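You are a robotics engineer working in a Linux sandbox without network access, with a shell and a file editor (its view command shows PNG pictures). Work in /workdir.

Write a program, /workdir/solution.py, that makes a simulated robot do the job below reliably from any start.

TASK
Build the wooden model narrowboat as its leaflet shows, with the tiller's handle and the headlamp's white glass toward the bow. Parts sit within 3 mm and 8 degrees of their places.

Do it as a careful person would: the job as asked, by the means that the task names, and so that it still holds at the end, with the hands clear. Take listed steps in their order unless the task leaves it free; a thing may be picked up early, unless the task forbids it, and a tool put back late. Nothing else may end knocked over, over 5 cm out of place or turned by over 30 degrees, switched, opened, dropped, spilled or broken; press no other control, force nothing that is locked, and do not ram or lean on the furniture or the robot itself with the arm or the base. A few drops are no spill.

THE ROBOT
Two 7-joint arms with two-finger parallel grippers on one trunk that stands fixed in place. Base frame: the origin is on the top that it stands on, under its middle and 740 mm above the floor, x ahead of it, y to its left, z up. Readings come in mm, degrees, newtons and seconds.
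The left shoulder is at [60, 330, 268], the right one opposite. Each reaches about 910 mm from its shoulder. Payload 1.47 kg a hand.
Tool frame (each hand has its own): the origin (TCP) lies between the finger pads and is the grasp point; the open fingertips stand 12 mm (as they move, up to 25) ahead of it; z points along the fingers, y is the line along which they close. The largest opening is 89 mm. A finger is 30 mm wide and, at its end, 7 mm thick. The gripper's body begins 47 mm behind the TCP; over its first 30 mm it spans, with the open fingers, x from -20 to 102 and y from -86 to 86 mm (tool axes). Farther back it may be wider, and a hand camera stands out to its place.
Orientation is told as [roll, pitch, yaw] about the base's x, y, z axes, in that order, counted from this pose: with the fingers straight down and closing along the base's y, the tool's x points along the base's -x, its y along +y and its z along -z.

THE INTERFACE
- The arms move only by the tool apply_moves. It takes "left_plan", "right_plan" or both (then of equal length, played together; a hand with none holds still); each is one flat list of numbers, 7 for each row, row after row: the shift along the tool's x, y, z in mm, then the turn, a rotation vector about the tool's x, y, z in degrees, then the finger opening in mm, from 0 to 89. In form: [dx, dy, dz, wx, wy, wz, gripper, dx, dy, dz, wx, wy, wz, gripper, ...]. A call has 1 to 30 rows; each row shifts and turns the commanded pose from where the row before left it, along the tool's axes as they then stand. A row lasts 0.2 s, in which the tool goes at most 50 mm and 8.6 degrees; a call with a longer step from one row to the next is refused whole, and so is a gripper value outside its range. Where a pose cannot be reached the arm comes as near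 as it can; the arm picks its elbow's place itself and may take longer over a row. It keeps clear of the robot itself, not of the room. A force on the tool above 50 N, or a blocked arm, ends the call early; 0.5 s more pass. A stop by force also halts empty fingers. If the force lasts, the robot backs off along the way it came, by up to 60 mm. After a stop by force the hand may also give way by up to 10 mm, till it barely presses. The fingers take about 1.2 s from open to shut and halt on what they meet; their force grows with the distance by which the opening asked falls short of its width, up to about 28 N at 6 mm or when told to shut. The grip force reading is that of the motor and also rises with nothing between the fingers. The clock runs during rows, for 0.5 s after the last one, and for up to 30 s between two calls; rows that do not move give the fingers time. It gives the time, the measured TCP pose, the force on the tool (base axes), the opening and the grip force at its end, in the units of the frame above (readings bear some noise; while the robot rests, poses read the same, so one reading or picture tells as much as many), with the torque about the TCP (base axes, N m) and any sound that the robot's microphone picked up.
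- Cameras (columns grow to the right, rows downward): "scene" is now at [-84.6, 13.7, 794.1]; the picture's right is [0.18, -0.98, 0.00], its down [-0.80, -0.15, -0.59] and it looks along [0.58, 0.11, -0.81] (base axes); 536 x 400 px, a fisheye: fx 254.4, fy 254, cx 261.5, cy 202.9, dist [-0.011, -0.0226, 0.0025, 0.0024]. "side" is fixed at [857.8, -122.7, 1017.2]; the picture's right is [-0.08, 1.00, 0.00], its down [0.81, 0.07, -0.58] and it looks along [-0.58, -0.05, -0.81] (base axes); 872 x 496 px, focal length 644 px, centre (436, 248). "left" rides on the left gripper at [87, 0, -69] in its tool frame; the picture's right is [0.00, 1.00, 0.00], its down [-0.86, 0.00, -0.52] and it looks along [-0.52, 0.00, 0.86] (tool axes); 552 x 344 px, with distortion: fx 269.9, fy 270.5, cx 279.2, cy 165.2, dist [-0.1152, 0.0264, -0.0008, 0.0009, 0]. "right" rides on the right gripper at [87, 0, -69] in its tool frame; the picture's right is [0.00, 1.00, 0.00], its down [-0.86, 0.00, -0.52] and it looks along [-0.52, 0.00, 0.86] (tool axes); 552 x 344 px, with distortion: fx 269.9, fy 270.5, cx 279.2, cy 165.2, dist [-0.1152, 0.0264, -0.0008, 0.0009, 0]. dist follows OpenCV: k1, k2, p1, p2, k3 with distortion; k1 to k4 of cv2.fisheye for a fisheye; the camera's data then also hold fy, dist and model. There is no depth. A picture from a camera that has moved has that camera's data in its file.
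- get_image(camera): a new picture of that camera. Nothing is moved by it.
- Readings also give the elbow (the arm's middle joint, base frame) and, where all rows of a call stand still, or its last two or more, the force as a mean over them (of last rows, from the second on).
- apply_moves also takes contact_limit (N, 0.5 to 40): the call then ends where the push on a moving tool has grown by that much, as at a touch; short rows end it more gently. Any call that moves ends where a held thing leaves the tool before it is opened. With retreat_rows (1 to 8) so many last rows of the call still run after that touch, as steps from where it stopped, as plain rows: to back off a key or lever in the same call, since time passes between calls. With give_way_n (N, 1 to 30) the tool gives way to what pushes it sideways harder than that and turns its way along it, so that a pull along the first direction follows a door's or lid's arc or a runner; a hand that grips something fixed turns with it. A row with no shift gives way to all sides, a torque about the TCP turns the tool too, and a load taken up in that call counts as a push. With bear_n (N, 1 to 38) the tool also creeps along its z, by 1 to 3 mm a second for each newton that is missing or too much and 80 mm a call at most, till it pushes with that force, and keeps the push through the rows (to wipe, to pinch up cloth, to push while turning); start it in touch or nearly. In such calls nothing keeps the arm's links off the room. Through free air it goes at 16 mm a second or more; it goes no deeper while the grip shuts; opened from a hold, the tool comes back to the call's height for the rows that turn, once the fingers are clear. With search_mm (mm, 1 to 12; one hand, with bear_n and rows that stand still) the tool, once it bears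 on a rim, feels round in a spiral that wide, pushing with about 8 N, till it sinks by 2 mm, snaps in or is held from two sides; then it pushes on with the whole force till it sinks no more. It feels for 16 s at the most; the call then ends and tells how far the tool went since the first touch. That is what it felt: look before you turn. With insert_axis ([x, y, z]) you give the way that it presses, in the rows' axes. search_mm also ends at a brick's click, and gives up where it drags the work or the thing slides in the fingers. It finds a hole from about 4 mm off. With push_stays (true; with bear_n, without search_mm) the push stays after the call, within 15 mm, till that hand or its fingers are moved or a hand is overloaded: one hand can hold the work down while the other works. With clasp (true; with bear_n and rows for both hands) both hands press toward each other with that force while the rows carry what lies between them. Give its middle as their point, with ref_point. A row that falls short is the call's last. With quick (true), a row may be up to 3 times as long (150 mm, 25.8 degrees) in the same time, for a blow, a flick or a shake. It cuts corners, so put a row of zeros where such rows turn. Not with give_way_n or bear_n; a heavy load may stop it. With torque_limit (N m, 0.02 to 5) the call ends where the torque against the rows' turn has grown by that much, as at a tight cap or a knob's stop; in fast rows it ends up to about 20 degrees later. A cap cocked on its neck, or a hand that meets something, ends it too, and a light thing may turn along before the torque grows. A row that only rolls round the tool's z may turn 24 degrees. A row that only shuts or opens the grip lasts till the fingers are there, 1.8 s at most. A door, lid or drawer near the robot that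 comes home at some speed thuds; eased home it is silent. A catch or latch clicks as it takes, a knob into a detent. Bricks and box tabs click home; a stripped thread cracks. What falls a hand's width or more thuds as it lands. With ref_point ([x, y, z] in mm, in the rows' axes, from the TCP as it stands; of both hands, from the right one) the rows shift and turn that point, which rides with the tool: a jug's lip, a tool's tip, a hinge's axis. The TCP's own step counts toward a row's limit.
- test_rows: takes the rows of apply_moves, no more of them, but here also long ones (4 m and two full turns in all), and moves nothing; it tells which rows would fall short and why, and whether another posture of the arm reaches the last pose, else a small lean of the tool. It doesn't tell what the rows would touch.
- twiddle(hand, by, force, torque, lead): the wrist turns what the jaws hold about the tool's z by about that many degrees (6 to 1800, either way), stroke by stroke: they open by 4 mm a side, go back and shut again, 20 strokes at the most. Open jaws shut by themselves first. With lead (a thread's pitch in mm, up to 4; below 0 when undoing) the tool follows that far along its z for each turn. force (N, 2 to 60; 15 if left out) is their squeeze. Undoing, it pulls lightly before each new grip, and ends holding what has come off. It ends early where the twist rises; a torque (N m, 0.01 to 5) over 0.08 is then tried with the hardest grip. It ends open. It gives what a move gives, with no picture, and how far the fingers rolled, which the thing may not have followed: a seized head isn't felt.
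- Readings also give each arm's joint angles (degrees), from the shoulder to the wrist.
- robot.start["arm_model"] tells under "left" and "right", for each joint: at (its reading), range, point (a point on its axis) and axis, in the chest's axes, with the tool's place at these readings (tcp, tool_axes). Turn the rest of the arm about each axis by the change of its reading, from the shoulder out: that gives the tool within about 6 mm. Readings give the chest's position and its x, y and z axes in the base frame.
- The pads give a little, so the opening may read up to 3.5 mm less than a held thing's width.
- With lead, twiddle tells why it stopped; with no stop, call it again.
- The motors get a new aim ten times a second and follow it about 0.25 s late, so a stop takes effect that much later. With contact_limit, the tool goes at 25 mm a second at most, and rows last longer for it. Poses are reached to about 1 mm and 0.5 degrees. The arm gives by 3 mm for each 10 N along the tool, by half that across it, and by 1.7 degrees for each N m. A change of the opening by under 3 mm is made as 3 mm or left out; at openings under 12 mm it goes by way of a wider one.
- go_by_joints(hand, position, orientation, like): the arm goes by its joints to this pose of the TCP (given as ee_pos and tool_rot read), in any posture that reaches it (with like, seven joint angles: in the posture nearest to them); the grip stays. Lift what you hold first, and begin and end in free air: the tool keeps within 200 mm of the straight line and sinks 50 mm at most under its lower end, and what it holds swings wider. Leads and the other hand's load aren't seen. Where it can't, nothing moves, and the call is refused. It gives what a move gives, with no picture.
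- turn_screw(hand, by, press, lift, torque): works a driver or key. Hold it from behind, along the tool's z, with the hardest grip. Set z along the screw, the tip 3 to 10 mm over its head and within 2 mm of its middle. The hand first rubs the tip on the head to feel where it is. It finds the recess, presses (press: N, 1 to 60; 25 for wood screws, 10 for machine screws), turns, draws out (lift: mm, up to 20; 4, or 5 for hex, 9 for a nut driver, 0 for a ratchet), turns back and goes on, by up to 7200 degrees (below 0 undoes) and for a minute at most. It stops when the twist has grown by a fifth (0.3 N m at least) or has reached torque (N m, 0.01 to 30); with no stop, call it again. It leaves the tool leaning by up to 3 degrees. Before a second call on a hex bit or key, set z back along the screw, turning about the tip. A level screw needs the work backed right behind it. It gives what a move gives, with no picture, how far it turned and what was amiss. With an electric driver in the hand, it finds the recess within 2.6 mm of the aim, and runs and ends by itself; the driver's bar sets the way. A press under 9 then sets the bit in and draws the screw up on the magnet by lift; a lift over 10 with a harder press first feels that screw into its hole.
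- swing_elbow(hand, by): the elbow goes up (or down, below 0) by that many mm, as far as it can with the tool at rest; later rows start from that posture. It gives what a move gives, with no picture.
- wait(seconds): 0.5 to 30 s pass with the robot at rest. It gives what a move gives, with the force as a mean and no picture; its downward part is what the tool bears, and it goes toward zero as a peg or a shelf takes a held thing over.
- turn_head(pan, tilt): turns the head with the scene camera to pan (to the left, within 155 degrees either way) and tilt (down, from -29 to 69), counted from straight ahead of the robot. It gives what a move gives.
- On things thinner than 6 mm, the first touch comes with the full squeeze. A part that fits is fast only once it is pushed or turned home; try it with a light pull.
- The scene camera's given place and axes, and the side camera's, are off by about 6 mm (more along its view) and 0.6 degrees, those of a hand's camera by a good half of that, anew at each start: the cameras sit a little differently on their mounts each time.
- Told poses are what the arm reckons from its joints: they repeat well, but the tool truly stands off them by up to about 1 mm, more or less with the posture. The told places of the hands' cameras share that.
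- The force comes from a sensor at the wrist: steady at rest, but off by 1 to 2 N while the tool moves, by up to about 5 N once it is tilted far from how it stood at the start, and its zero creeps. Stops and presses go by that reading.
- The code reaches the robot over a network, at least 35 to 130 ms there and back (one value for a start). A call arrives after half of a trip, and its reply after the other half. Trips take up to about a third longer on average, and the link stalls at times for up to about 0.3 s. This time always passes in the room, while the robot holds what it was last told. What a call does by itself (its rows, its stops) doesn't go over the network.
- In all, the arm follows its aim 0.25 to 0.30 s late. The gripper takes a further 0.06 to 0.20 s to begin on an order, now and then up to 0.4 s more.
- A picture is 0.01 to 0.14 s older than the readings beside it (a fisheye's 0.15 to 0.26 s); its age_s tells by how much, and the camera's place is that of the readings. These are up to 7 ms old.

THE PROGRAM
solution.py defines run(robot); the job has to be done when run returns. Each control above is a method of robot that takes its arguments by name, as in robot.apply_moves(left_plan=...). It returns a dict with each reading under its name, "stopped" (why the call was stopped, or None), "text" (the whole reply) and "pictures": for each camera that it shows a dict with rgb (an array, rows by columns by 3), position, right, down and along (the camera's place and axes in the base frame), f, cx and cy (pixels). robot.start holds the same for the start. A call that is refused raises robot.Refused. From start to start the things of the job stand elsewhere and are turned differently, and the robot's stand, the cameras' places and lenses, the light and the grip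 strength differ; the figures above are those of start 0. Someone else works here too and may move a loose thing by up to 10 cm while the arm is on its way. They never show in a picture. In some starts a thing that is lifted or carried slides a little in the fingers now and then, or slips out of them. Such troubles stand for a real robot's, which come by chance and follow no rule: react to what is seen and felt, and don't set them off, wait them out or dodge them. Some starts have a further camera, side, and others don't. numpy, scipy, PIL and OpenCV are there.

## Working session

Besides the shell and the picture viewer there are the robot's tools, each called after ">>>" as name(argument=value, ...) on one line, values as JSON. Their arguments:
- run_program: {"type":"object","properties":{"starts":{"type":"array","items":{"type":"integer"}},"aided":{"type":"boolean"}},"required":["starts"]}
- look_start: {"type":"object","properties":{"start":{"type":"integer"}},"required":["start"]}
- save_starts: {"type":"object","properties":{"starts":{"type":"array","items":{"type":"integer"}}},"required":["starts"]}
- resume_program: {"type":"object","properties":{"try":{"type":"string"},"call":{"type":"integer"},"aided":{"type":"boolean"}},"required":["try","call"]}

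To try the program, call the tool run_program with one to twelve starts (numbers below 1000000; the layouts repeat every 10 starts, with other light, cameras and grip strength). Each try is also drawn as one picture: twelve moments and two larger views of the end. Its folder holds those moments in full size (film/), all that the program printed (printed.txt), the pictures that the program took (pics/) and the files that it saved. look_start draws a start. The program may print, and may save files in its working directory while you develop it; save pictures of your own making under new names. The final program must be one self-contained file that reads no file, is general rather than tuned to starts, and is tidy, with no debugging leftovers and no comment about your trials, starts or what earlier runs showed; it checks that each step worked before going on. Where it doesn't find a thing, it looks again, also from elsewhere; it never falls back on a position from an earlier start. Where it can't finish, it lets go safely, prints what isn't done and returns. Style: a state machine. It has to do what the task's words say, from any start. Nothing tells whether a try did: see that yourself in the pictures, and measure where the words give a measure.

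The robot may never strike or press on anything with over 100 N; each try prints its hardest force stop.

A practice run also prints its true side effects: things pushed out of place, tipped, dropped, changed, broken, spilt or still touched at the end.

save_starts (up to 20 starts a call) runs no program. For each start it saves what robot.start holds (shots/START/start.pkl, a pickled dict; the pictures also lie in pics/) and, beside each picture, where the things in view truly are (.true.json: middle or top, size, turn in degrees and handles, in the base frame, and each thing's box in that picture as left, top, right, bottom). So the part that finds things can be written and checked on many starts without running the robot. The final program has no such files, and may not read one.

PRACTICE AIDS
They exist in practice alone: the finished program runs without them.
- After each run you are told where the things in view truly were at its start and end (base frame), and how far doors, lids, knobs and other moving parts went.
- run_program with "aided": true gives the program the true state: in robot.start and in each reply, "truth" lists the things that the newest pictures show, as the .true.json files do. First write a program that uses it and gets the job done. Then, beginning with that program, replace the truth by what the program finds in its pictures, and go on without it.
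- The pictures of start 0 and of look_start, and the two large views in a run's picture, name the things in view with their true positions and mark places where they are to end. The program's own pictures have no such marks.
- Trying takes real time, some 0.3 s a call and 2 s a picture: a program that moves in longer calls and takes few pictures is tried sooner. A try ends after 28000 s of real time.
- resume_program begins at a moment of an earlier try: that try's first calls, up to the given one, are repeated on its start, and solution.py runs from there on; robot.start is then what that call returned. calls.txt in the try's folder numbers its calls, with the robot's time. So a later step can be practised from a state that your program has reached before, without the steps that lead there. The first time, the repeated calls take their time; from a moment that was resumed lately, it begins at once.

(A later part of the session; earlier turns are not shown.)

```bash
cd /workdir && cat src/c_vision.py src/c_vision2.py
```

```text
# ---------------------------------------------------------------- seeing

# For each paint, and last for the table: mean and spread of brightness, redness and blueness (see View._tints).
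TINTS = np.array([
    [(-0.45, 0.66, 0.14), (0.32, 0.17, 0.11)], [(-0.73, -0.55, -0.09), (0.30, 0.19, 0.10)],
    [(-0.75, -0.42, 0.65), (0.38, 0.14, 0.14)], [(-0.10, 0.46, -0.25), (0.32, 0.10, 0.20)],
    [(-0.08, 0.12, -0.55), (0.30, 0.10, 0.20)], [(-0.30, 0.11, -0.56), (0.38, 0.10, 0.22)],
    [(-1.40, -0.06, 0.16), (0.42, 0.07, 0.10)], [(0.22, -0.11, 0.14), (0.20, 0.04, 0.05)],
    [(-0.10, -0.15, 0.23), (0.20, 0.03, 0.04)], [(-0.82, 0.01, 0.18), (0.24, 0.05, 0.06)],
    [(-0.05, 0.01, -0.02), (0.30, 0.05, 0.08)], [(0.03, -0.10, 0.18), (0.25, 0.04, 0.05)],
    [(-0.08, 0.01, -0.01), (0.26, 0.04, 0.055)]], "f4")


def paint_evidence(tints):
    """For each paint and for the table, how much each pixel looks like it: from -1 to 1."""
    distances = np.array([np.sqrt(cv2.transform(np.square((tints - mean) / spread), np.ones((1, 3))))
                          for mean, spread in TINTS])
    rival = np.minimum(distances[TABLE], 3.2)
    evidence = np.clip((rival - distances) / 1.5, -1, 1)
    evidence[TABLE] = np.clip(3 - distances[TABLE], -1, 1)
    return evidence.astype("f2")


class Camera:
    """A hand's camera: how it truly sits on its mount, and how the bare table looks to it."""

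    def __init__(self, picture, tool):
        self.place = inverse(tool) @ told_pose(picture)
        self.offset = np.eye(4)
        self.table = np.array([185.0, 150, 103])


def told_pose(picture):
    axes = np.array([picture["right"], picture["down"], picture["along"]]).T
    return frame(picture["position"], Rotation.from_matrix(axes).as_matrix())


class View:
    """One picture, with what stood in front of the camera as it was taken."""

    def __init__(self, picture, camera, opening):
        self.camera, self.told = camera, told_pose(picture)
        self.tool = self.told @ inverse(camera.place)
        self.fingers = moved(finger_solids(round(opening)), self.tool)
        self.focal = np.array([picture["f"], picture["fy"]], "f4")
        self.middle, self.dist = np.array([picture["cx"], picture["cy"]], "f4"), np.array(picture["dist"], "f4")
        self.colours = cv2.GaussianBlur(picture["rgb"].astype("f4"), (0, 0), 0.6)
        self.size = np.array(self.colours.shape[1::-1])
        self.evidence = paint_evidence(self._tints())

    @property
    def pose(self):
        return self.told @ self.camera.offset

    def _tints(self):
        """Each pixel's brightness, redness and blueness, counted from the table's."""
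        pixels = np.mgrid[0:self.size[0]:6, 0:self.size[1]:6].reshape(2, -1).T
        x, y, _ = self.on_level(pixels, 0).T
        r, g, b = colours = self.colours[pixels[:, 1], pixels[:, 0]].T
        bare = (x > 0) & (x < 480) & (abs(y) < 390) & (r > 1.4 * b) & (r > 80) & (r < 1.4 * g)
        if bare.sum() > 400:
            self.camera.table = np.median(colours[:, bare], axis=1)
        logs = np.log((self.colours + 12) / (self.camera.table + 12).astype("f4"))
        return logs @ np.array([[0.5, 1, 0], [0.4, -1, -1], [0.1, 0, 1]], "f4")

    def pixels(self, points):
        """Where points, given in the camera's frame, show in the picture."""
        depth = np.maximum(points[..., 2], 1)
        x, y = points[..., 0] / depth, points[..., 1] / depth
        k1, k2, p1, p2, k3 = self.dist
        r = np.minimum(x * x + y * y, 4)
        gain = 1 + r * (k1 + r * (k2 + r * k3))
        return np.stack([x * gain + 2 * p1 * x * y + p2 * (r + 2 * x * x),
                         y * gain + p1 * (r + 2 * y * y) + 2 * p2 * x * y], -1) * self.focal + self.middle

    def rays(self, pixels):
        """The directions of pixels in the base frame."""
        plain = (np.reshape(pixels, (-1, 1, 2)).astype(float) - self.middle) / self.focal
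        plain = cv2.undistortPointsIter(plain, np.eye(3), self.dist, None, None, (cv2.TERM_CRITERIA_COUNT, 12, 0))
        return unit(np.c_[plain[:, 0], np.ones(len(plain))]) @ self.pose[:3, :3].T

    def on_level(self, pixels, height):
        eye, rays = self.pose[:3, 3], self.rays(pixels)
        return eye + rays * ((height - eye[2]) / np.minimum(rays[:, 2:], -1e-6))

    def inside(self, pixels, margin=0):
        return ((pixels >= margin) & (pixels <= self.size - 1 - margin)).all(-1)

    def shows(self, points, screens=(), margin=5):
        """Which of some points are in the picture and not hidden."""
        eye = self.pose[:3, 3]
        local = carry(inverse(self.pose), points)
        depth = cast([*self.fingers, *screens], eye, unit(points - eye))[0]
        return self.inside(self.pixels(local), margin) & (local[:, 2] > 20) & (
            depth > np.linalg.norm(local, axis=1) - 2)

    def sample(self, image, pixels):
        pixels = pixels.astype("f4")
        return cv2.remap(image, pixels[..., 0], pixels[..., 1], cv2.INTER_CUBIC, borderMode=cv2.BORDER_REPLICATE)

    def paint_at(self, pixels, paints):
        """From -1 to 1, how much pixels look like those paints."""
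        spots = np.clip(np.rint(pixels), 0, self.size - 1).astype(int)
        return self.evidence[paints, spots[..., 1], spots[..., 0]].astype(float)


def outline(view, shape, pose, screens, margin):
    """The shape's edge points that the view should show: index, pixel, normal there, paints on both sides."""
    seen = inverse(view.pose) @ pose
    eye = inverse(seen)[:3, 3]
    a, b = (((eye - shape.edge) * face).sum(1) > 0 for face in (shape.face_a, shape.face_b))
    points = carry(seen, shape.edge)
    pixels = view.pixels(points)
    sharp = (shape.face_a * shape.face_b).sum(1) < 0.8
    index = np.flatnonzero(((a != b) | (a & b & sharp)) & view.inside(pixels, margin + 2) & (points[:, 2] > 20))
    if not len(index):
        return index, np.zeros((0, 2)), np.zeros((0, 2)), np.zeros((2, 0), int)
    pixels, distance = pixels[index], np.linalg.norm(points[index], axis=1)
    along = view.pixels(points[index] + 0.1 * shape.tangent[index] @ seen[:3, :3].T) - pixels
    normals = unit(along[:, ::-1] * [1, -1])

    def beside(steps):
        return view.rays(np.vstack([pixels + step * normals for step in steps]))

    depth, paint, facing = (np.array(np.split(part, 2)) for part in
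                            cast(shape.solids, eye, beside((-0.3, 0.3)) @ pose[:3, :3]))
    hidden = cast([*view.fingers, *screens], view.pose[:3, 3], beside((-margin, 0, margin)))[0].reshape(3, -1)
    good = (abs(depth.min(0) - distance - 0.75) < 2.25) & (hidden[1] > distance - 1.5)
    good &= hidden.min(0) > distance - 3 - 2 * margin * distance / view.focal[0]
    good &= (paint[0] != paint[1]) | ((facing[0] * facing[1]).sum(1) < 0.5)
    return index[good], pixels[good], normals[good], paint[:, good]


def find_edges(view, pixels, normals, paints, reach):
    """How far along each normal the likeliest edge lies, and how clear it is."""
    steps = np.arange(-reach - 1, reach + 1.01, 0.5)
    spots = pixels[:, None] + steps[:, None] * normals[:, None]
    colours = view.sample(view.colours, spots)
    slope = np.linalg.norm(colours[:, 2:] - colours[:, :-2], axis=2)
    before, here, after = slope[:, :-2], slope[:, 1:-1], slope[:, 2:]
    steps, spots = steps[2:-2], spots[:, 2:-2]
    merit = np.where((here > before) & (here >= after), np.sqrt(here), 0) * np.exp(-0.5 * (steps / reach) ** 2)
    for side, paint in zip((-2, 2), paints):
        likeness = view.paint_at(spots + side * normals[:, None], paint[:, None])
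        merit *= np.where(paint[:, None] < 0, 1, 1.6 + likeness)
    best = np.arange(len(merit)), merit.argmax(1)
    bend = np.minimum(before[best] - 2 * here[best] + after[best], -1e-6)
    shift = steps[best[1]] + np.clip(0.25 * (before[best] - after[best]) / bend, -0.5, 0.5)
    return shift, np.where(merit[best] > 0, np.clip((here[best] - 3) / 9, 0, 1), 0)


def stiffness(shifts, turns, axes=np.eye(3)):
    """How firmly a pose is believed, from its spreads along and about some axes."""
    both = np.kron(np.eye(2), axes)
    return both @ np.diag(np.r_[np.broadcast_to(shifts, 3), np.broadcast_to(turns, 3)] ** -2.0) @ both.T


def edge_equations(view, shape, pose, screens, reach):
    """How the found edges' misses change with the thing's pose and with the camera's, the misses, their weights."""
    index, pixels, normals, paints = outline(view, shape, pose, screens, max(reach, 2.5))
    if len(index) < 6:
        return np.zeros((0, 12)), np.zeros(0), np.zeros(0)
    shift, clear = find_edges(view, pixels, normals, paints, reach)
    points = carry(pose, shape.edge[index])
    local = carry(inverse(view.pose), points)
    pull = np.array([((view.pixels(local + 0.01 * axis) - pixels) * normals).sum(1) for axis in np.eye(3)]).T / 0.01
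    outer = pull @ view.pose[:3, :3].T
    rates = np.c_[outer, np.radians(np.cross(points - carry(pose, shape.centre), outer)),
                  -pull, -np.radians(np.cross(local, pull))]
    return rates, shift, clear * np.where((paints[0] == paints[1]), 0.4, 1)


@dataclasses.dataclass
class Fit:
    pose: np.ndarray
    support: float  # the share of the outline that lies on edges
    points: int
    firmness: np.ndarray


def refine(shape, pose, views, belief, screens=(), reaches=(4, 2.5, 1.5, 1.5), calibrate=False, start=None):
    """Fits a shape's outline to the pictures, held to `pose` by the 6x6 `belief`.

    With `calibrate`, the views' camera is fitted on its mount as well.
    """
    camera, believed = views[0].camera, pose
    pose = pose if start is None else start
    free = 12 if calibrate else 6
    prior = block_diag(belief, stiffness(4, 0.7))[:free, :free]
    for reach in reaches:
        parts = [edge_equations(view, shape, pose, screens, reach) for view in views]
        rates, misses, clear = (np.concatenate(column) for column in zip(*parts))
        share = np.concatenate([np.full(len(part[1]), min(1, 60 / (part[2].sum() + 1))) for part in parts])
        drift = np.r_[carry(pose, shape.centre) - carry(believed, shape.centre), rotvec_of(pose @ inverse(believed)),
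                      camera.offset[:3, 3], rotvec_of(camera.offset)][:free]
        rates, step, scale = rates[:, :free], np.zeros(free), reach / 4
        for softness in (3, 2, 1.3, 1, 1, 1):
            weights = share * clear / (scale ** 2 + ((misses - rates @ step) / softness) ** 2)
            firmness = rates.T @ (rates * weights[:, None]) + prior
            step = np.linalg.solve(firmness, rates.T @ (weights * misses) - prior @ drift)
        pose = nudge(pose, step[:6], shape.centre)
        if calibrate:
            camera.offset = camera.offset @ frame(step[6:9]) @ turn(step[9:])
    on_edge = (clear > 0.1) & (abs(misses - rates @ step) < 0.8)
    return Fit(pose, on_edge.sum() / max(len(misses), 1), len(misses), firmness[:6, :6])


# ---------------------------------------------------------------- finding things

FIELD = np.array([(-80, -700), (680, 700)])  # corners of the area in which things are sought


class Thing:
    """One thing of a kind, where it is believed to be."""

    def __init__(self, kind, pose, merit=0.0):
        if kind is RING and pose[2, 2] < 0:
            pose = nudge(pose, np.r_[0, 0, 0, 180 * pose[:3, 0]], kind.shape.centre)
        if kind.folds == ROUND:
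            up = pose[2, :3]
            pose = pose @ turn(Z * np.degrees(np.arctan2(up[1], up[0])))
        self.kind, self.pose, self.merit = kind, pose, merit
        self.solids = moved(kind.shape.solids, pose)
        self.centre = carry(pose, kind.shape.centre)
        self.bounds = box(*zip(kind.shape.corners.min(0), kind.shape.corners.max(0)), GREY).moved(pose)

    def overlaps(self, other):
        return any((a.kind.shape.clearance(carry(inverse(a.pose) @ b.pose, b.kind.shape.skin)) < 0).mean() > 0.22
                   for a, b in ((self, other), (other, self))) or np.linalg.norm(self.centre - other.centre) < 9


def rested(kind, pose):
    """The pose, set square on the side that it nearly rests on and on the table that it nearly touches."""
    ups = np.array([carry(spin, rest[2, :3]) for rest in kind.rests for spin in kind.turns]) @ pose[:3, :3].T
    up = ups[ups[:, 2].argmax()]
    if angle_between(up, Z) < 7:
        pose = nudge(pose, np.r_[0, 0, 0, rotvec_of(swing(up, Z))], kind.shape.centre)
    grounded = kind.grounded(pose)
    return grounded if pose[2, 3] - grounded[2, 3] < 2.5 else pose


def solids_of(things):
    return [solid for thing in things for solid in thing.solids]


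def cover(view, outlines):
    """The pixels within the convex outlines of some sets of points, and just round them."""
    mask, seen = np.zeros(view.size[::-1], np.uint8), inverse(view.pose)
    for points in outlines:
        local = carry(seen, points)
        if (local[:, 2] > 20).sum() > 2:
            pixels = np.clip(view.pixels(local[local[:, 2] > 20]), -2000, 2000)
            cv2.fillConvexPoly(mask, cv2.convexHull(np.rint(pixels).astype(np.int32)), 1)
    return cv2.dilate(mask, np.ones((5, 5))) > 0


class Remainder:
    """What a view shows besides the fingers and the things that are known."""

    def __init__(self, view, known):
        self.view, self.evidence = view, view.evidence.astype("f4")
        self.ground = self.evidence[TABLE] > 0
        for thing in known:
            covered = cover(view, [carry(thing.pose, thing.kind.shape.edge)])
            plain = [BLACK, WALNUT, CREAM, WHITE, GREY, *np.unique(thing.kind.shape.skin_paint)]
            for paint in plain if thing.kind in (HULL, PEG_BOARD, ROOF) else range(TABLE):
                np.minimum(self.evidence[paint], -0.2, out=self.evidence[paint], where=covered)
            self.ground |= covered
        self.hidden = cover(view, [solid.corners for solid in [*view.fingers, *TRUNK]])
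        self.hidden[[0, -1]] = self.hidden[:, [0, -1]] = True
        self.evidence[:, self.hidden] = 0

    def painted(self, kind):
        speck = np.ones((2, 2) if kind.small else (5, 5))
        gap = np.ones([2 * int(900 / max(self.view.pose[2, 3], 130)) + 1] * 2)
        mask = (self.evidence[list(kind.keys)].max(0) > 0.6).astype(np.uint8)
        return cv2.morphologyEx(cv2.morphologyEx(mask, cv2.MORPH_OPEN, speck), cv2.MORPH_CLOSE, gap)

    def patches(self, kind):
        """For each patch that could be a thing of that kind: how likely it is one, its pixel, and its place."""
        view, shape = self.view, kind.shape
        count, labels, stats, middles = cv2.connectedComponentsWithStats(self.painted(kind))
        if count == 1:
            return
        spots = view.on_level(middles[1:], 12)
        scale = np.linalg.norm(spots - view.pose[:3, 3], axis=1) / view.focal[0]
        share = stats[1:, 4] * scale ** 2 / (shape.skin_area * np.isin(shape.skin_paint, kind.keys).sum() / 3)
        within = ((spots[:, :2] > FIELD[0]) & (spots[:, :2] < FIELD[1])).all(1)
        short = stats[1:, 2:4].max(1) * scale < 4 * shape.radius
        for k in np.flatnonzero(within & short & (share > 0.12) & (share < 5)):
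            patch = (labels == k + 1).astype(np.uint8)
            around = cv2.dilate(patch, np.ones((15, 15))) > cv2.dilate(patch, np.ones((7, 7)))
            ground = (self.ground[around & ~self.hidden].sum() + 1) / ((around & ~self.hidden).sum() + 2)
            yield min(share[k], 1 / share[k]) * (ground ** 3 if kind.small else 1), middles[k + 1], spots[k]

    def read(self, points, paint):
        """The evidence for a paint at some points, and whether the view shows them."""
        local = carry(inverse(self.view.pose), points)
        x, y = np.moveaxis(np.clip(self.view.pixels(local) + 0.5, 0, self.view.size - 1).astype(int), -1, 0)
        shown = ~self.hidden[y, x] & (local[..., 2] > 20)
        return self.evidence[paint, y, x] * shown, shown

    def denies(self, kind, spot):
        """Whether the view shows that place plainly, and none of the kind's paints there."""
        points = spot + np.mgrid[-8:9:4, -8:9:4, 0:1].reshape(3, -1).T
        return self.read(points, TABLE)[0].min() > -0.9 and all(
            shown.all() and evidence.max() < 0.3 for evidence, shown in (self.read(points, key) for key in kind.keys))

    def score(self, shape, rotations, places, step):
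        """How well the paints of every so many points of a shape match in each of many poses."""
        view, seen = self.view, inverse(self.view.pose)
        rotations = (seen[:3, :3] @ rotations).transpose(0, 2, 1)
        points = shape.skin[::step] @ rotations + carry(seen, places)[:, None]
        facing = -(shape.skin_normal[::step] @ (rotations @ unit(points.mean(1))[:, :, None]))[..., 0]
        spots = np.clip(view.pixels(points.astype("f4")) + 0.5, 0, view.size - 1).astype(int)
        return (np.maximum(facing, 0) * self.evidence[shape.skin_paint[::step], spots[..., 1], spots[..., 0]]).sum(1)


def rough_poses(kind, remainders, starts):
    """The best poses near some starting ones, sought by sliding and turning them on their level."""
    shape, random = kind.shape, np.random.default_rng(0)
    headings = np.arange(0, 360 / (2 if kind.folds == 2 else 1), 30)
    starts = [nudge(start, np.r_[0, 0, 0, Z * heading], shape.centre) for start in starts
              for heading in (headings[:1] if kind.folds == ROUND and abs(start[2, 2]) > 0.99 else headings)]
    rotations = np.array([start[:3, :3] for start in starts])
    centres = np.array([carry(start, shape.centre) for start in starts])
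    brood, step = 16 if kind.small else 32, len(shape.skin) // 110 + 1
    for size in (1, 0.7, 0.5, 0.35, 0.22, 0.14, 0.08):
        steps = random.normal(0, size, (len(centres), brood, 3)) * [shape.radius / 3, shape.radius / 3, 14]
        steps *= random.uniform(0.3, 1.3, steps.shape) * (np.arange(brood) > 0)[:, None]
        spins = Rotation.from_rotvec(steps.reshape(-1, 3) * Z, degrees=True).as_matrix().reshape(-1, brood, 3, 3)
        tried, middles = spins @ rotations[:, None], centres[:, None] + steps * [1, 1, 0]
        places = (middles - tried @ shape.centre).reshape(-1, 3)
        scores = sum(part.score(shape, tried.reshape(-1, 3, 3), places, step if size > 0.3 else 1)
                     for part in remainders).reshape(-1, brood)
        rows = np.argsort(-scores.max(1))[:max(12, int(0.75 * len(scores)))]
        best = rows, scores[rows].argmax(1)
        rotations, centres, scores = tried[best], middles[best], scores[best]
    poses = []
    for rotation, centre, score in zip(rotations, centres, scores):
        pose = frame(centre - rotation @ shape.centre, rotation)
        if score > max(0, 0.7 * scores[0]) and all(difference(kind, pose, other)[1] > 24 for other in poses):
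            poses.append(pose)
    return poses[:7 if kind.small else 3]


def difference(kind, a, b):
    """Distance and angle between two poses of a kind, as far as they can be told apart."""
    apart = gap_between(a, b, kind.shape.centre)[0]
    if kind.folds == ROUND:
        angle = angle_between(a[:3, 2], b[:3, 2])
        return apart, min(angle, 180 - angle) if kind is RING else angle
    return apart, min(gap_between(a @ spin, b)[1] for spin in kind.turns)


def merit_of(shape, pose, views, screens):
    """From 0 to 1, how well the pictures bear a pose out: by its edges, its paints, and what lies round it."""
    edges, spill, paints = [], [], []
    for view in views:
        index, pixels, normals, sides = outline(view, shape, pose, screens, 2.5)
        if len(index) < 6:
            continue
        shift, clear = find_edges(view, pixels, normals, sides, 2)
        telling = (sides[0] != sides[1]) & (sides != PINE).all(0)
        edges += list(((clear > 0.1) * np.exp(-0.5 * (shift / 0.9) ** 2))[telling])
        outside = pixels + np.where(sides[0] < 0, -4, 4)[:, None] * normals
        spill += list(view.paint_at(outside, sides.max(0))[telling & (sides.min(0) < 0)] > 0.5)
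        skin = carry(pose, shape.skin)
        facing = (unit(view.pose[:3, 3] - skin) * (shape.skin_normal @ pose[:3, :3].T)).sum(1) > 0.3
        bare = facing & (shape.skin_paint != PINE) & view.shows(skin, screens, 2)
        paints += list(view.paint_at(view.pixels(carry(inverse(view.pose), skin[bare])), shape.skin_paint[bare]))
    if min(len(edges), len(spill), len(paints)) < 10:
        return 0.0
    return np.mean(edges) * (1 - 0.7 * np.mean(spill)) * np.clip(0.5 + 0.6 * np.mean(paints), 0, 1)


def seeing(views, kind, pose, most=3):
    """The views that show most of a thing, nearest first."""
    points = carry(pose, kind.shape.skin[::len(kind.shape.skin) // 24])
    shares = [view.shows(points).mean() for view in views]
    ranks = [np.linalg.norm(view.pose[:3, 3] - points.mean(0)) / (share + 0.01) for view, share in zip(views, shares)]
    return [views[k] for k in np.argsort(ranks) if shares[k] > (0.4 if kind.small else 0.2)][:most]


def sharpen(kind, pose, views, screens):
    """The thing near a rough pose, fitted to its edges."""
    belief = stiffness((8, 8, 1.5), (6, 6, 12) if kind.small else (0.7, 0.7, 5))
    pose = refine(kind.shape, pose, views, belief, screens, (8, 5, 3, 2, 1.5)).pose
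    return Thing(kind, pose, merit_of(kind.shape, pose, views, screens))


def sightings(kind, remainders):
    """Each patch of a kind's paints once, the likeliest first: how likely, its view, its pixel and its place."""
    patches = [(fit * 0.3 ** sum(kind.small and other.denies(kind, spot) for other in remainders if other is not part),
                part.view, pixel, spot) for part in remainders for fit, pixel, spot in part.patches(kind)]
    kept = []
    for fit, view, pixel, spot in sorted(patches, key=lambda patch: -patch[0]):
        if fit > 0.08 and all(np.linalg.norm(spot - other) > kind.shape.radius + 6 for *_, other in kept):
            kept.append((fit, view, pixel, spot))
    return kept


def explain(kind, view, pixel, remainders, screens):
    """The thing of that kind that best explains the patch at a pixel, or None."""
    eye, ray = view.pose[:3, 3], view.rays(pixel)[0]
    rests = kind.rests + ([frame(Z * kind.perch)] if kind.perch else [])
    depth, _, normal = cast(screens, eye, ray[None])
    if normal[0, 2] > 0.9:
        rests += [frame(Z * (eye + depth[0] * ray)[2]) @ rest for rest in [*kind.rests, np.eye(4)]]
    centres = [carry(rest, kind.shape.centre) for rest in rests]
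    starts = [frame(view.on_level(pixel, centre[2])[0] - centre) @ rest for rest, centre in zip(rests, centres)]
    views = [part.view for part in remainders]
    near = [view] + seeing(views, kind, starts[0])
    things = [sharpen(kind, pose, seeing(views, kind, pose) or [view], screens)
              for pose in rough_poses(kind, [part for part in remainders if part.view in near], starts)]
    return max(things, key=lambda thing: thing.merit, default=None)


def discover(kinds, views, known, near=None):
    """The things of some kinds that the views show besides those known; each patch goes to the kind it fits best."""
    remainders, screens, offers = [Remainder(view, known) for view in views], solids_of(known), []
    for kind in kinds:
        places = [place for place in sightings(kind, remainders)
                  if near is None or np.linalg.norm((place[3] - near)[:2]) < 20 + kind.shape.radius]
        for _, view, pixel, _ in places[:4]:
            thing = explain(kind, view, pixel, remainders, screens)
            if thing and thing.merit > 0.3:
                offers.append(thing)
                if thing.merit > 0.5 and not kind.small:
                    break
    found = []
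    for thing in sorted(offers, key=lambda offer: -offer.merit):
        wanted = sum(other.kind is thing.kind for other in found) < thing.kind.count
        if wanted and not any(thing.overlaps(other) for other in found + known):
            found.append(thing)
    return found


def find_fixture(kind, views, known, cell=6):
    """A large thing that stands level, found by matching its top against maps of the whole field; or None."""
    shape, remainders = kind.sought, [Remainder(view, known) for view in views]
    grid = np.moveaxis(np.mgrid[FIELD[0, 0]:FIELD[1, 0]:cell, FIELD[0, 1]:FIELD[1, 1]:cell, 0:1], 0, -1)[:, :, 0]
    upward = shape.skin_normal[:, 2] > 0.3
    layers = np.c_[shape.skin_paint, np.rint(shape.skin[:, 2] / 8) * 8].astype(int)
    rim, headings, (rows, columns) = int(shape.radius / cell) + 12, np.arange(0, 360, 4), grid.shape[:2]
    scores = np.zeros((len(headings), rows, columns), "f4")
    for paint, height in np.unique(layers[upward], axis=0):
        points = shape.skin[upward & (layers == (paint, height)).all(1)]
        evidence, shown = np.sum([part.read(grid + Z * height, paint) for part in remainders], axis=0)
        chart = np.pad(evidence / (shown + 0.3), rim).astype("f4")
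        for score, heading in zip(scores, headings):
            for i, j in np.rint(carry(turn(Z * heading), points)[:, :2] / cell).astype(int) + rim:
                score += chart[i:i + rows, j:j + columns]
    things = []
    for _ in range(3):
        k, row, column = np.unravel_index(scores.argmax(), scores.shape)
        pose = flat(*grid[row, column, :2], headings[k])
        things.append(sharpen(kind, pose, seeing(views, kind, pose) or views, solids_of(known)))
        alike = (headings - headings[k] + 20) % 360 <= 40
        scores[alike, max(row - 4, 0):row + 5, max(column - 4, 0):column + 5] = -np.inf
    best = max(things, key=lambda thing: thing.merit)
    return best if best.merit > 0.3 else None
```

```bash
cd /workdir && cat src/d_body.py src/e_motion.py
```

```text
# ---------------------------------------------------------------- the robot's body

HANDS = ("left", "right")
WIDEST = 89.0
PAD_HALF_WIDTH, PAD_LENGTH = 15.0, 38.0
CAMERA_PLACE, CAMERA_AXIS = np.array([87.0, 0, -69]), unit([-0.52, 0, 0.855])


def other(hand):
    return HANDS[hand == "left"]


def tip_reach(opening):
    """How far the fingertips stand ahead of the TCP: they swing on 55 mm links."""
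    return np.sqrt(55.0 ** 2 - (opening / 2 - 9.0) ** 2) - 30.0


def slab(xs, ys, z):
    return [(xs[0], ys[0], z), (xs[1], ys[0], z), (xs[1], ys[1], z), (xs[0], ys[1], z)]


@functools.cache
def finger_solids(opening):
    gap, tip, flare, solids = opening / 2, tip_reach(opening), min(52, 57 - 0.17 * opening), []
    for side in (-1, 1):
        def out(a, b):
            return side * (gap + a), side * (gap + b)

        solids += [box((-15, 15), out(0, 7), (tip - 42, tip), BLACK),
                   box((-9, 9), out(0, 13.5), (tip - 42, tip - 10), BLACK),
                   Solid(slab((-16, 16), out(0, 17), tip - 39), slab((-16, 16), out(-8, 26), tip - 72), BLACK),
                   Solid(slab((-8, 8), out(5, 20), tip - 46), slab((-8, 8), out(5, flare), tip - 66), BLACK),
                   box((-8, 8), out(5, flare), (tip - 92, tip - 66), BLACK)]
    return solids


PALM_SOLIDS = [Solid(slab((-22, 22), (-53, 53), -47), slab((-38, 38), (-50, 50), -150), WHITE),
               box((70, 106), (-15, 15), (-100, -58), BLACK), box((38, 85), (-7, 7), (-125, -85), BLACK)]


def surface_points(solids, step):
    """Points on the faces of four-cornered solids, about `step` apart."""
    points = []
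    for solid in solids:
        low, high = solid.low, solid.high
        spans = np.linalg.norm([low[1] - low[0], low[3] - low[0], high[0] - low[0]], axis=1)
        shares = np.stack(np.meshgrid(*[np.linspace(0, 1, int(s / step) + 2) for s in spans]), -1).reshape(-1, 3)
        u, v, w = np.hsplit(shares[((shares == 0) | (shares == 1)).any(1)], 3)
        a, b = (ring[0] + u * (ring[1] - ring[0]) + v * (ring[3] - ring[0]) for ring in (low, high))
        points.append(a + w * (b - a))
    return np.vstack(points)


@functools.cache
def hand_points(opening, step=5.0):
    """Points on the fingers' blades and on the rest of the hand, in the tool frame."""
    solids = finger_solids(opening)
    blades = [s for i, s in enumerate(solids) if i % 5 < 2]
    links = [s for i, s in enumerate(solids) if i % 5 >= 2]
    return surface_points(blades, step), surface_points(links + PALM_SOLIDS, 2.6 * step)


def trunk_solids():
    """The arms' columns with their plugs, and the post that carries the head."""
    post = Solid(slab((-18, 18), (-18, 18), 100), slab((-145, -105), (-18, 18), 760), BLACK)
    solids = rod(50, 0, 80, GREY) + [box((-125, 72), (-32, 32), (78, 108), BLACK), post,
                                     box((-170, -40), (-60, 60), (720, 900), BLACK)]
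    for y in (-330, 330):
        column = rod(64, 0, 14, WHITE) + rod(47, 14, 270, WHITE) + [box((-110, 0), (-30, 30), (0, 55), WHITE)]
        solids += moved(column, frame((60, y, 0)))
    return solids


TRUNK = trunk_solids()


class Chain:
    """Kinematics of one arm, and balls that fill its links."""

    UPPER_ARM, FOREARM, WRIST = slice(0, 7), slice(7, 18), slice(18, None)
    RADII = np.array([50.0] * 10 + [42] * 6 + [36] * 2 + [44] * 2 + [42] * 4)
    EASY_RANGES = np.array([(-175, 175), (-75, 105), (-110, 110), (0, 180), (-140, 140), (-50, 175), (-175, 175)])

    def __init__(self, start, hand):
        model, chest = start["arm_model"][hand], np.array(start["chest position"])
        self.zero, self.limits = np.array(model["at"]), np.clip(Chain.EASY_RANGES, *np.hsplit(np.array(model["range"]), 2))
        self.points, self.axes = np.array(model["point"]) + chest, unit(model["axis"])
        self.tool = frame(np.array(model["tcp"]) + chest, np.array(model["tool_axes"]).T)
        self.cross = np.array([np.cross(np.eye(3), axis) for axis in self.axes])
        self.mirror = 1 if hand == "right" else -1
        self.seeds = np.random.default_rng(0).uniform(
            [-120, -60, -40, 50, -120, -40, -175], [120, 50, 40, 170, 120, 120, 175], (24, 7))

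    def forward(self, joints):
        """Tool poses, and each joint's point and axis, for rows of joint angles."""
        angles = np.radians(np.atleast_2d(joints) - self.zero)[:, :, None, None]
        turns = np.eye(3) + np.sin(angles) * self.cross + (1 - np.cos(angles)) * (self.cross @ self.cross)
        count = len(angles)
        rotation, shift = np.tile(np.eye(3), (count, 1, 1)), np.zeros((count, 3))
        points, axes = np.empty((2, count, 7, 3))
        for j in range(7):
            points[:, j], axes[:, j] = rotation @ self.points[j] + shift, rotation @ self.axes[j]
            rotation = rotation @ turns[:, j]
            shift = points[:, j] - rotation @ self.points[j]
        tools = np.tile(np.eye(4), (count, 1, 1))
        tools[:, :3, :3], tools[:, :3, 3] = rotation @ self.tool[:3, :3], rotation @ self.tool[:3, 3] + shift
        return tools, points, axes

    def solve(self, goal, seeds, elbow=None, rounds=30):
        """Postures at `goal` from each seed, and which of them are good; `elbow` draws joint 3."""
        joints = np.array(np.atleast_2d(seeds), float)
        for left in range(rounds, 0, -1):
            tools, points, axes = self.forward(joints)
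            turns = Rotation.from_matrix(goal[..., :3, :3] @ tools[:, :3, :3].transpose(0, 2, 1))
            miss = np.c_[(goal[..., :3, 3] - tools[:, :3, 3]) / 200, turns.as_rotvec()]
            rates = np.concatenate([np.cross(axes, tools[:, None, :3, 3] - points) / 200, axes], 2)
            back = rates @ np.linalg.inv(rates.transpose(0, 2, 1) @ rates + 1e-3 * np.eye(6))
            pull = np.zeros_like(joints)
            if elbow is not None and left > 6:
                pull[:, 2] = np.radians(elbow - joints[:, 2]) * 0.6
            step = pull + (back @ (miss - (pull[:, None] @ rates)[:, 0])[..., None])[..., 0]
            joints += np.degrees(step * np.minimum(1, 0.6 / (abs(step).max(1, keepdims=True) + 1e-9)))
            if elbow is not None:
                joints[:, ::2] = (joints[:, ::2] + 180) % 360 - 180
                joints[:, 3] = np.clip(joints[:, 3], 25, 190)
        return joints, (np.linalg.norm(miss, axis=1) < 4e-3) & (self.slack(joints) > 2.5)

    def slack(self, joints):
        return np.minimum(joints - self.limits[:, 0], self.limits[:, 1] - joints).min(-1)

    def awkwardness(self, joints):
        near_end = np.clip(18 - np.minimum(joints - self.limits[:, 0], self.limits[:, 1] - joints), 0, None)
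        return (0.5 * abs(joints[..., 2]) + 0.15 * abs(joints[..., 4]) + 4 * near_end.sum(-1)
                + 1.5 * np.clip(15 - joints[..., 5], 0, 60) + 2 * np.clip(45 - joints[..., 3], 0, None))

    def balls(self, joints):
        """Tool poses and the centres of the balls, for rows of joint angles."""
        tools, p, a = self.forward(joints)
        shoulder, upper, elbow, wrist = p[:, 1], p[:, 2], p[:, 3], p[:, 4]
        along = unit(np.sign(((wrist - elbow) * a[:, 4]).sum(1))[:, None] * a[:, 4])
        back = [tools[:, :3, 3] - d * tools[:, :3, 2] for d in (160, 200, 240, 262)]
        a = a * self.mirror
        centres = [shoulder + (upper - shoulder) * t for t in (0, 0.25, 0.5, 0.75, 1)]
        centres += [shoulder + a[:, 1] * 72, shoulder + a[:, 1] * 65 + (upper - shoulder) * 0.3]
        centres += [elbow + a[:, 3] * d for d in (-60, 0, 55)] + [wrist - along * 305 - a[:, 3] * 55]
        centres += [wrist - along * d for d in (290, 240, 190, 140, 50)]
        centres += [wrist - along * d - a[:, 5] * e for d, e in ((110, 45), (55, 72))]
        centres += [wrist - a[:, 5] * d for d in (0, 72)] + back
        return tools, np.stack(centres, 1)


# ---------------------------------------------------------------- motion

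FAR = 60.0  # clearances beyond this are not told apart
GIVE = np.array([0.15, 0.15, 0.3])  # how far a newton pushes the tool along its axes
PARK_JOINTS = np.array([-168.0, 12, 0, 40, 0, 128, 0])  # leans an idle arm back, away from the table


class Trouble(Exception):
    """A step did not work out."""


def clearance(solids, points, limit=FAR, table=0.0):
    """Each point's distance from the table and the solids, up to `limit`."""
    spots = points.reshape(-1, 3)
    least = np.minimum(spots[:, 2] - table, limit)
    low, high = spots.min(0) - limit, spots.max(0) + limit
    for solid in solids:
        if (solid.most > low).all() and (solid.least < high).all():
            near = np.flatnonzero(((spots > solid.least - limit) & (spots < solid.most + limit)).all(1))
            from_ball = np.linalg.norm(spots[near] - solid.centre, axis=1) - solid.radius
            least[near] = np.minimum(least[near], np.maximum(solid.clearance(spots[near]), from_ball))
    return least.reshape(points.shape[:-1])


def ball_gaps(a, radii_a, b, radii_b):
    """For each row, the least gap between balls a and balls b."""
    squares = (a * a).sum(-1)[:, :, None] + (b * b).sum(-1)[:, None] - 2 * a @ b.transpose(0, 2, 1)
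    return (np.sqrt(np.maximum(squares, 0)) - np.reshape(radii_a, (-1, 1)) - radii_b).min((1, 2))


def tool_pose(position, roll_pitch_yaw):
    return frame(position, Rotation.from_euler("xyz", roll_pitch_yaw, degrees=True).as_matrix() @ FINGERS_DOWN)


def raised(pose, height):
    return frame(Z * height) @ pose


def between(a, b, share):
    return frame(a[:3, 3] + share * (b[:3, 3] - a[:3, 3]),
                 (a @ turn(share * rotvec_of(inverse(a) @ b)))[:3, :3])


class Arm:
    """One arm: its readings, its straight moves, and its planned moves through the room."""

    def __init__(self, robot, hand, readings):
        self.robot, self.hand, self.readings = robot, hand, readings
        self.chain = Chain(robot.start, hand)
        self.mate = None
        self.side = 1 if hand == "left" else -1
        self.park_pose = self.chain.forward(PARK_JOINTS)[0][0]
        self.column = np.array([(*self.chain.points[0, :2], height) for height in range(10, 211, 50)])
        self.taken_as_parked = False
        self.aim = self.pose
        self.grip = WIDEST
        self.load = np.zeros((0, 3))
        self.random = np.random.default_rng(1)

    def reading(self, name):
        return np.array(self.readings[f"{self.hand}_{name}"], float)

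    @property
    def pose(self):
        return tool_pose(self.reading("ee_pos"), self.reading("tool_rot"))

    @property
    def joints(self):
        return self.reading("joint angles")

    @property
    def opening(self):
        return float(self.reading("opening"))

    @property
    def force(self):
        return self.reading("contact_force")

    def bulk(self):
        """Balls that fill the arm and its hand as they stand."""
        tools, centres = self.chain.balls(PARK_JOINTS if self.taken_as_parked else self.joints)
        hand = carry(tools[0], [(0, 45, -65), (0, -45, -65), (0, 35, -10), (0, -35, -10), (0, 0, -115), (85, 0, -80)])
        return np.vstack([centres[0], hand, self.column]), np.r_[Chain.RADII, 45, 45, 36, 36, 55, 30, [50] * 5]

    # -- what is possible

    def link_room(self, joints, solids, opening=None):
        """For rows of joint angles, the links' room from the things, and the arm's room from the robot."""
        tools, balls = self.chain.balls(joints)
        hand = np.vstack(hand_points(round(self.opening if opening is None else opening), 14.0))
        hand = hand @ tools[:, :3, :3].transpose(0, 2, 1) + tools[:, None, :3, 3]
        radii, upper, fore, wrist = Chain.RADII, Chain.UPPER_ARM, Chain.FOREARM, Chain.WRIST
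        outer = slice(fore.start, None)
        mate, mate_radii = self.mate.bulk()
        gaps = [(clearance(solids + TRUNK, balls[:, outer], FAR + 50) - radii[outer]).min(1),
                clearance(TRUNK, hand, table=-np.inf).min(1),
                ball_gaps(balls, radii, mate[None], mate_radii) - 26,
                ball_gaps(hand, 0, mate[None], mate_radii) - 22,
                ball_gaps(balls[:, wrist], radii[wrist], balls[:, upper], radii[upper]) - 23,
                ball_gaps(hand, 0, balls[:, :wrist.start], radii[:wrist.start]) - 22,
                ball_gaps(balls[:, wrist], radii[wrist], self.column[None], 50) - 18,
                ball_gaps(hand, 0, self.column[None], 50) - 24]
        return np.min(gaps, axis=0)

    def room(self, joints, solids, opening=None, load=None):
        """For rows of joint angles, the room left round the whole arm and what it carries."""
        tools = self.chain.forward(joints)[0]
        points = np.vstack([*hand_points(round(self.opening if opening is None else opening), 14.0),
                            self.load if load is None else load])
        points = points @ tools[:, :3, :3].transpose(0, 2, 1) + tools[:, None, :3, 3]
        return np.minimum(self.link_room(joints, solids, opening) + 8, clearance(solids + TRUNK, points).min(1))

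    def strains(self, tools):
        """A quick guess of how awkward each of some tool poses is."""
        x, y = (tools[:, :2, 3] - self.column[0, :2]).T
        seeds = np.tile([0.0, 0, 0, 110, 0, 70, 0], (len(tools), 1))
        seeds[:, 0] = self.chain.mirror * np.degrees(np.arctan2(y, x))
        joints, good = self.chain.solve(tools, seeds, np.zeros(len(tools)), 18)
        return self.chain.awkwardness(joints) + 100 * ~good + 2 * np.clip(15 - self.link_room(joints, []), 0, 60)

    def postures(self, poses, solids, opening=None, near=None):
        """Good postures at the first of some poses from which the others are reached too, best first."""
        near = self.joints if near is None else near
        seeds = np.vstack([near, self.chain.seeds])
        for elbows in (np.zeros(len(seeds)), np.resize([50.0, -50.0, 25.0, -25.0], len(seeds))):
            first, good = self.chain.solve(poses[0], seeds, elbows)
            first = first[good]
            first = first[np.unique(np.round(first / 6), axis=0, return_index=True)[1]]
            joints, cost = first, 0.05 * abs(first - near).sum(1)
            for pose in poses:
                if not len(first):
                    break
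                joints, good = self.chain.solve(pose, joints, rounds=6)
                room = self.link_room(joints, solids, opening)
                good &= room > 5
                cost = cost + (self.chain.awkwardness(joints) + 2 * np.clip(25 - room, 0, None)) / len(poses)
                first, joints, cost = first[good], joints[good], cost[good]
            if len(first):
                return sorted(zip(cost, first), key=lambda pair: pair[0])
        return []

    def can_slide(self, goal, solids):
        """Whether the straight way to a pose is within reach and clear."""
        poses = np.array([between(self.pose, goal, share) for share in (0.33, 0.66, 1)])
        joints, good = self.chain.solve(poses, np.tile(self.joints, (3, 1)), rounds=8)
        return good.all() and self.room(joints, solids).min() > min(12, self.room(self.joints, solids)[0] - 1)

    def route(self, goal, solids):
        """Postures that lead clear of everything from the present one to `goal`, or None."""
        start = self.joints
        ends = self.room(np.array([start, goal]), solids)

        def free(a, b):
            steps = np.linspace(a, b, int((abs(b - a) * [1, 1, 0.7, 0.8, 0.5, 0.5, 0.3]).sum() / 3) + 2)
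            need = np.min([np.full(len(steps), 22.0)] + [
                room - 1.5 + 0.5 * abs(steps - end).max(1) for room, end in zip(ends, (start, goal))], axis=0)
            return all((self.room(steps[k::3], solids) > need[k::3]).all() for k in range(min(3, len(steps))))

        if free(start, goal):
            return [goal]
        tools = self.chain.forward(np.array([start, goal]))[0]
        trees = [[start]], [[goal]]
        for height in (50, 110, 190):
            lifted, good = self.chain.solve(raised(tools, height), [start, goal], rounds=10)
            for tree, posture, reached in zip(trees, lifted, good):
                if reached and free(tree[-1][-1], posture):
                    tree.append(tree[-1] + [posture])
            if free(trees[0][-1][-1], trees[1][-1][-1]):
                return trees[0][-1][1:] + trees[1][-1][::-1]
        for attempt in range(150):
            spread = np.array([25, 20, 12, 20, 30, 20, 40]) * (1 + attempt / 60)
            via = start + (goal - start) * self.random.random() + self.random.normal(0, spread)
            if (self.chain.slack(via) < 5 or self.room(via, solids)[0] < 30
                    or self.chain.forward(via)[0][0, 2, 3] > tools[:, 2, 3].max() + 100 + attempt):
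                continue
            links = []
            for tree in trees:
                path = min(tree, key=lambda path: abs(path[-1] - via).sum())
                if free(path[-1], via):
                    tree.append(path + [via])
                    links.append(path)
            if len(links) == 2:
                return links[0][1:] + [via] + links[1][::-1]
        return None

    # -- moves

    def _call(self, control, **arguments):
        reply = control(**arguments)
        self.readings.update(reply)
        return reply["stopped"]

    def rows_to(self, goal, pace):
        shift, rotvec = goal[:3, 3] - self.aim[:3, 3], rotvec_of(inverse(self.aim) @ goal)
        count = int(min(30, max(np.linalg.norm(shift) / pace, np.linalg.norm(rotvec) / 6) + 1))
        return [[*(between(self.aim, goal, k / count)[:3, :3].T @ shift / count), *(rotvec / count), self.grip]
                for k in range(count)]

    def play(self, rows, **options):
        plan = [float(number) for row in rows for number in row]
        return self._call(self.robot.apply_moves, **{f"{self.hand}_plan": plan}, **options)

    def slide(self, goal, pace=25.0, **options):
        """Goes straight to a pose. Returns why it stopped short, or None."""
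        stopped = self.play(self.rows_to(goal, pace), **options)
        miss, twist = gap_between(goal, self.pose)
        self.aim = self.pose if stopped or miss > 2 or twist > 2 else goal
        return stopped or ("fell short" if miss > 7 or twist > 4 else None)

    def settle(self, goal):
        """Works off most of what is left between the measured pose and `goal`."""
        miss, twist = gap_between(goal, self.pose, (0, 0, 25))
        if miss > 0.5 or twist > 0.4:
            self.aim = between(goal, self.pose, 0.7)
            self.slide(goal)

    def relax(self, free):
        """Takes back a push that is left over; `free` is what the force reads with no push."""
        axes, push = self.pose[:3, :3], self.force - free
        self.aim = frame(-axes @ (push @ axes * GIVE)) @ self.pose
        if np.linalg.norm(push) > 3:
            self.slide(self.pose)

    def rest(self, seconds=0.5):
        self._call(self.robot.wait, seconds=seconds)

        self.grip = float(np.clip(opening, 0, WIDEST))
        self.play([[0, 0, 0, 0, 0, 0, self.grip]])

    def _leg(self, goal, posture):
        angles = Rotation.from_matrix(goal[:3, :3] @ FINGERS_DOWN).as_euler("xyz", degrees=True)
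        stopped = self._call(self.robot.go_by_joints, hand=self.hand, position=goal[:3, 3].tolist(),
                             orientation=angles.tolist(), like=posture.tolist())
        self.aim = self.pose if stopped else goal
        if stopped:
            raise Trouble(f"the {self.hand} arm was stopped on its way: {stopped}")

    def travel(self, goal, posture, solids):
        """Goes by the joints to `goal`, in about that posture. Returns whether there was a way."""
        posture = self.chain.solve(goal, posture, rounds=8)[0][0]
        route = self.route(posture, solids)
        if route is None:
            return False
        try:
            for end in route:
                start = self.joints
                count = int((abs(end - start) / [50, 50, 60, 60, 90, 70, 200]).max()) + 1
                for step in np.linspace(start, end, count + 1)[1:]:
                    self._leg(goal if np.allclose(step, posture) else self.chain.forward(step)[0][0], step)
        except self.robot.Refused:
            return False
        return gap_between(goal, self.pose)[0] < 5

    def go(self, goal, solids):
        """Goes to a pose in the free, in any good posture."""
        return any(self.travel(goal, posture, solids) for _, posture in self.postures([goal], solids)[:3])


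def camera_pose(target, distance, bearing, elevation):
    """The tool pose from which its camera looks down at `target`, seen just clear of the fingers."""
    tool = turn(Z * bearing) @ tool_pose((0, 0, 0), (0, elevation - 53.0, 0))
    sight = carry(turn(Z * bearing) @ turn(Y * elevation), X)
    return frame(target - distance * sight - carry(tool, CAMERA_PLACE)) @ tool
```

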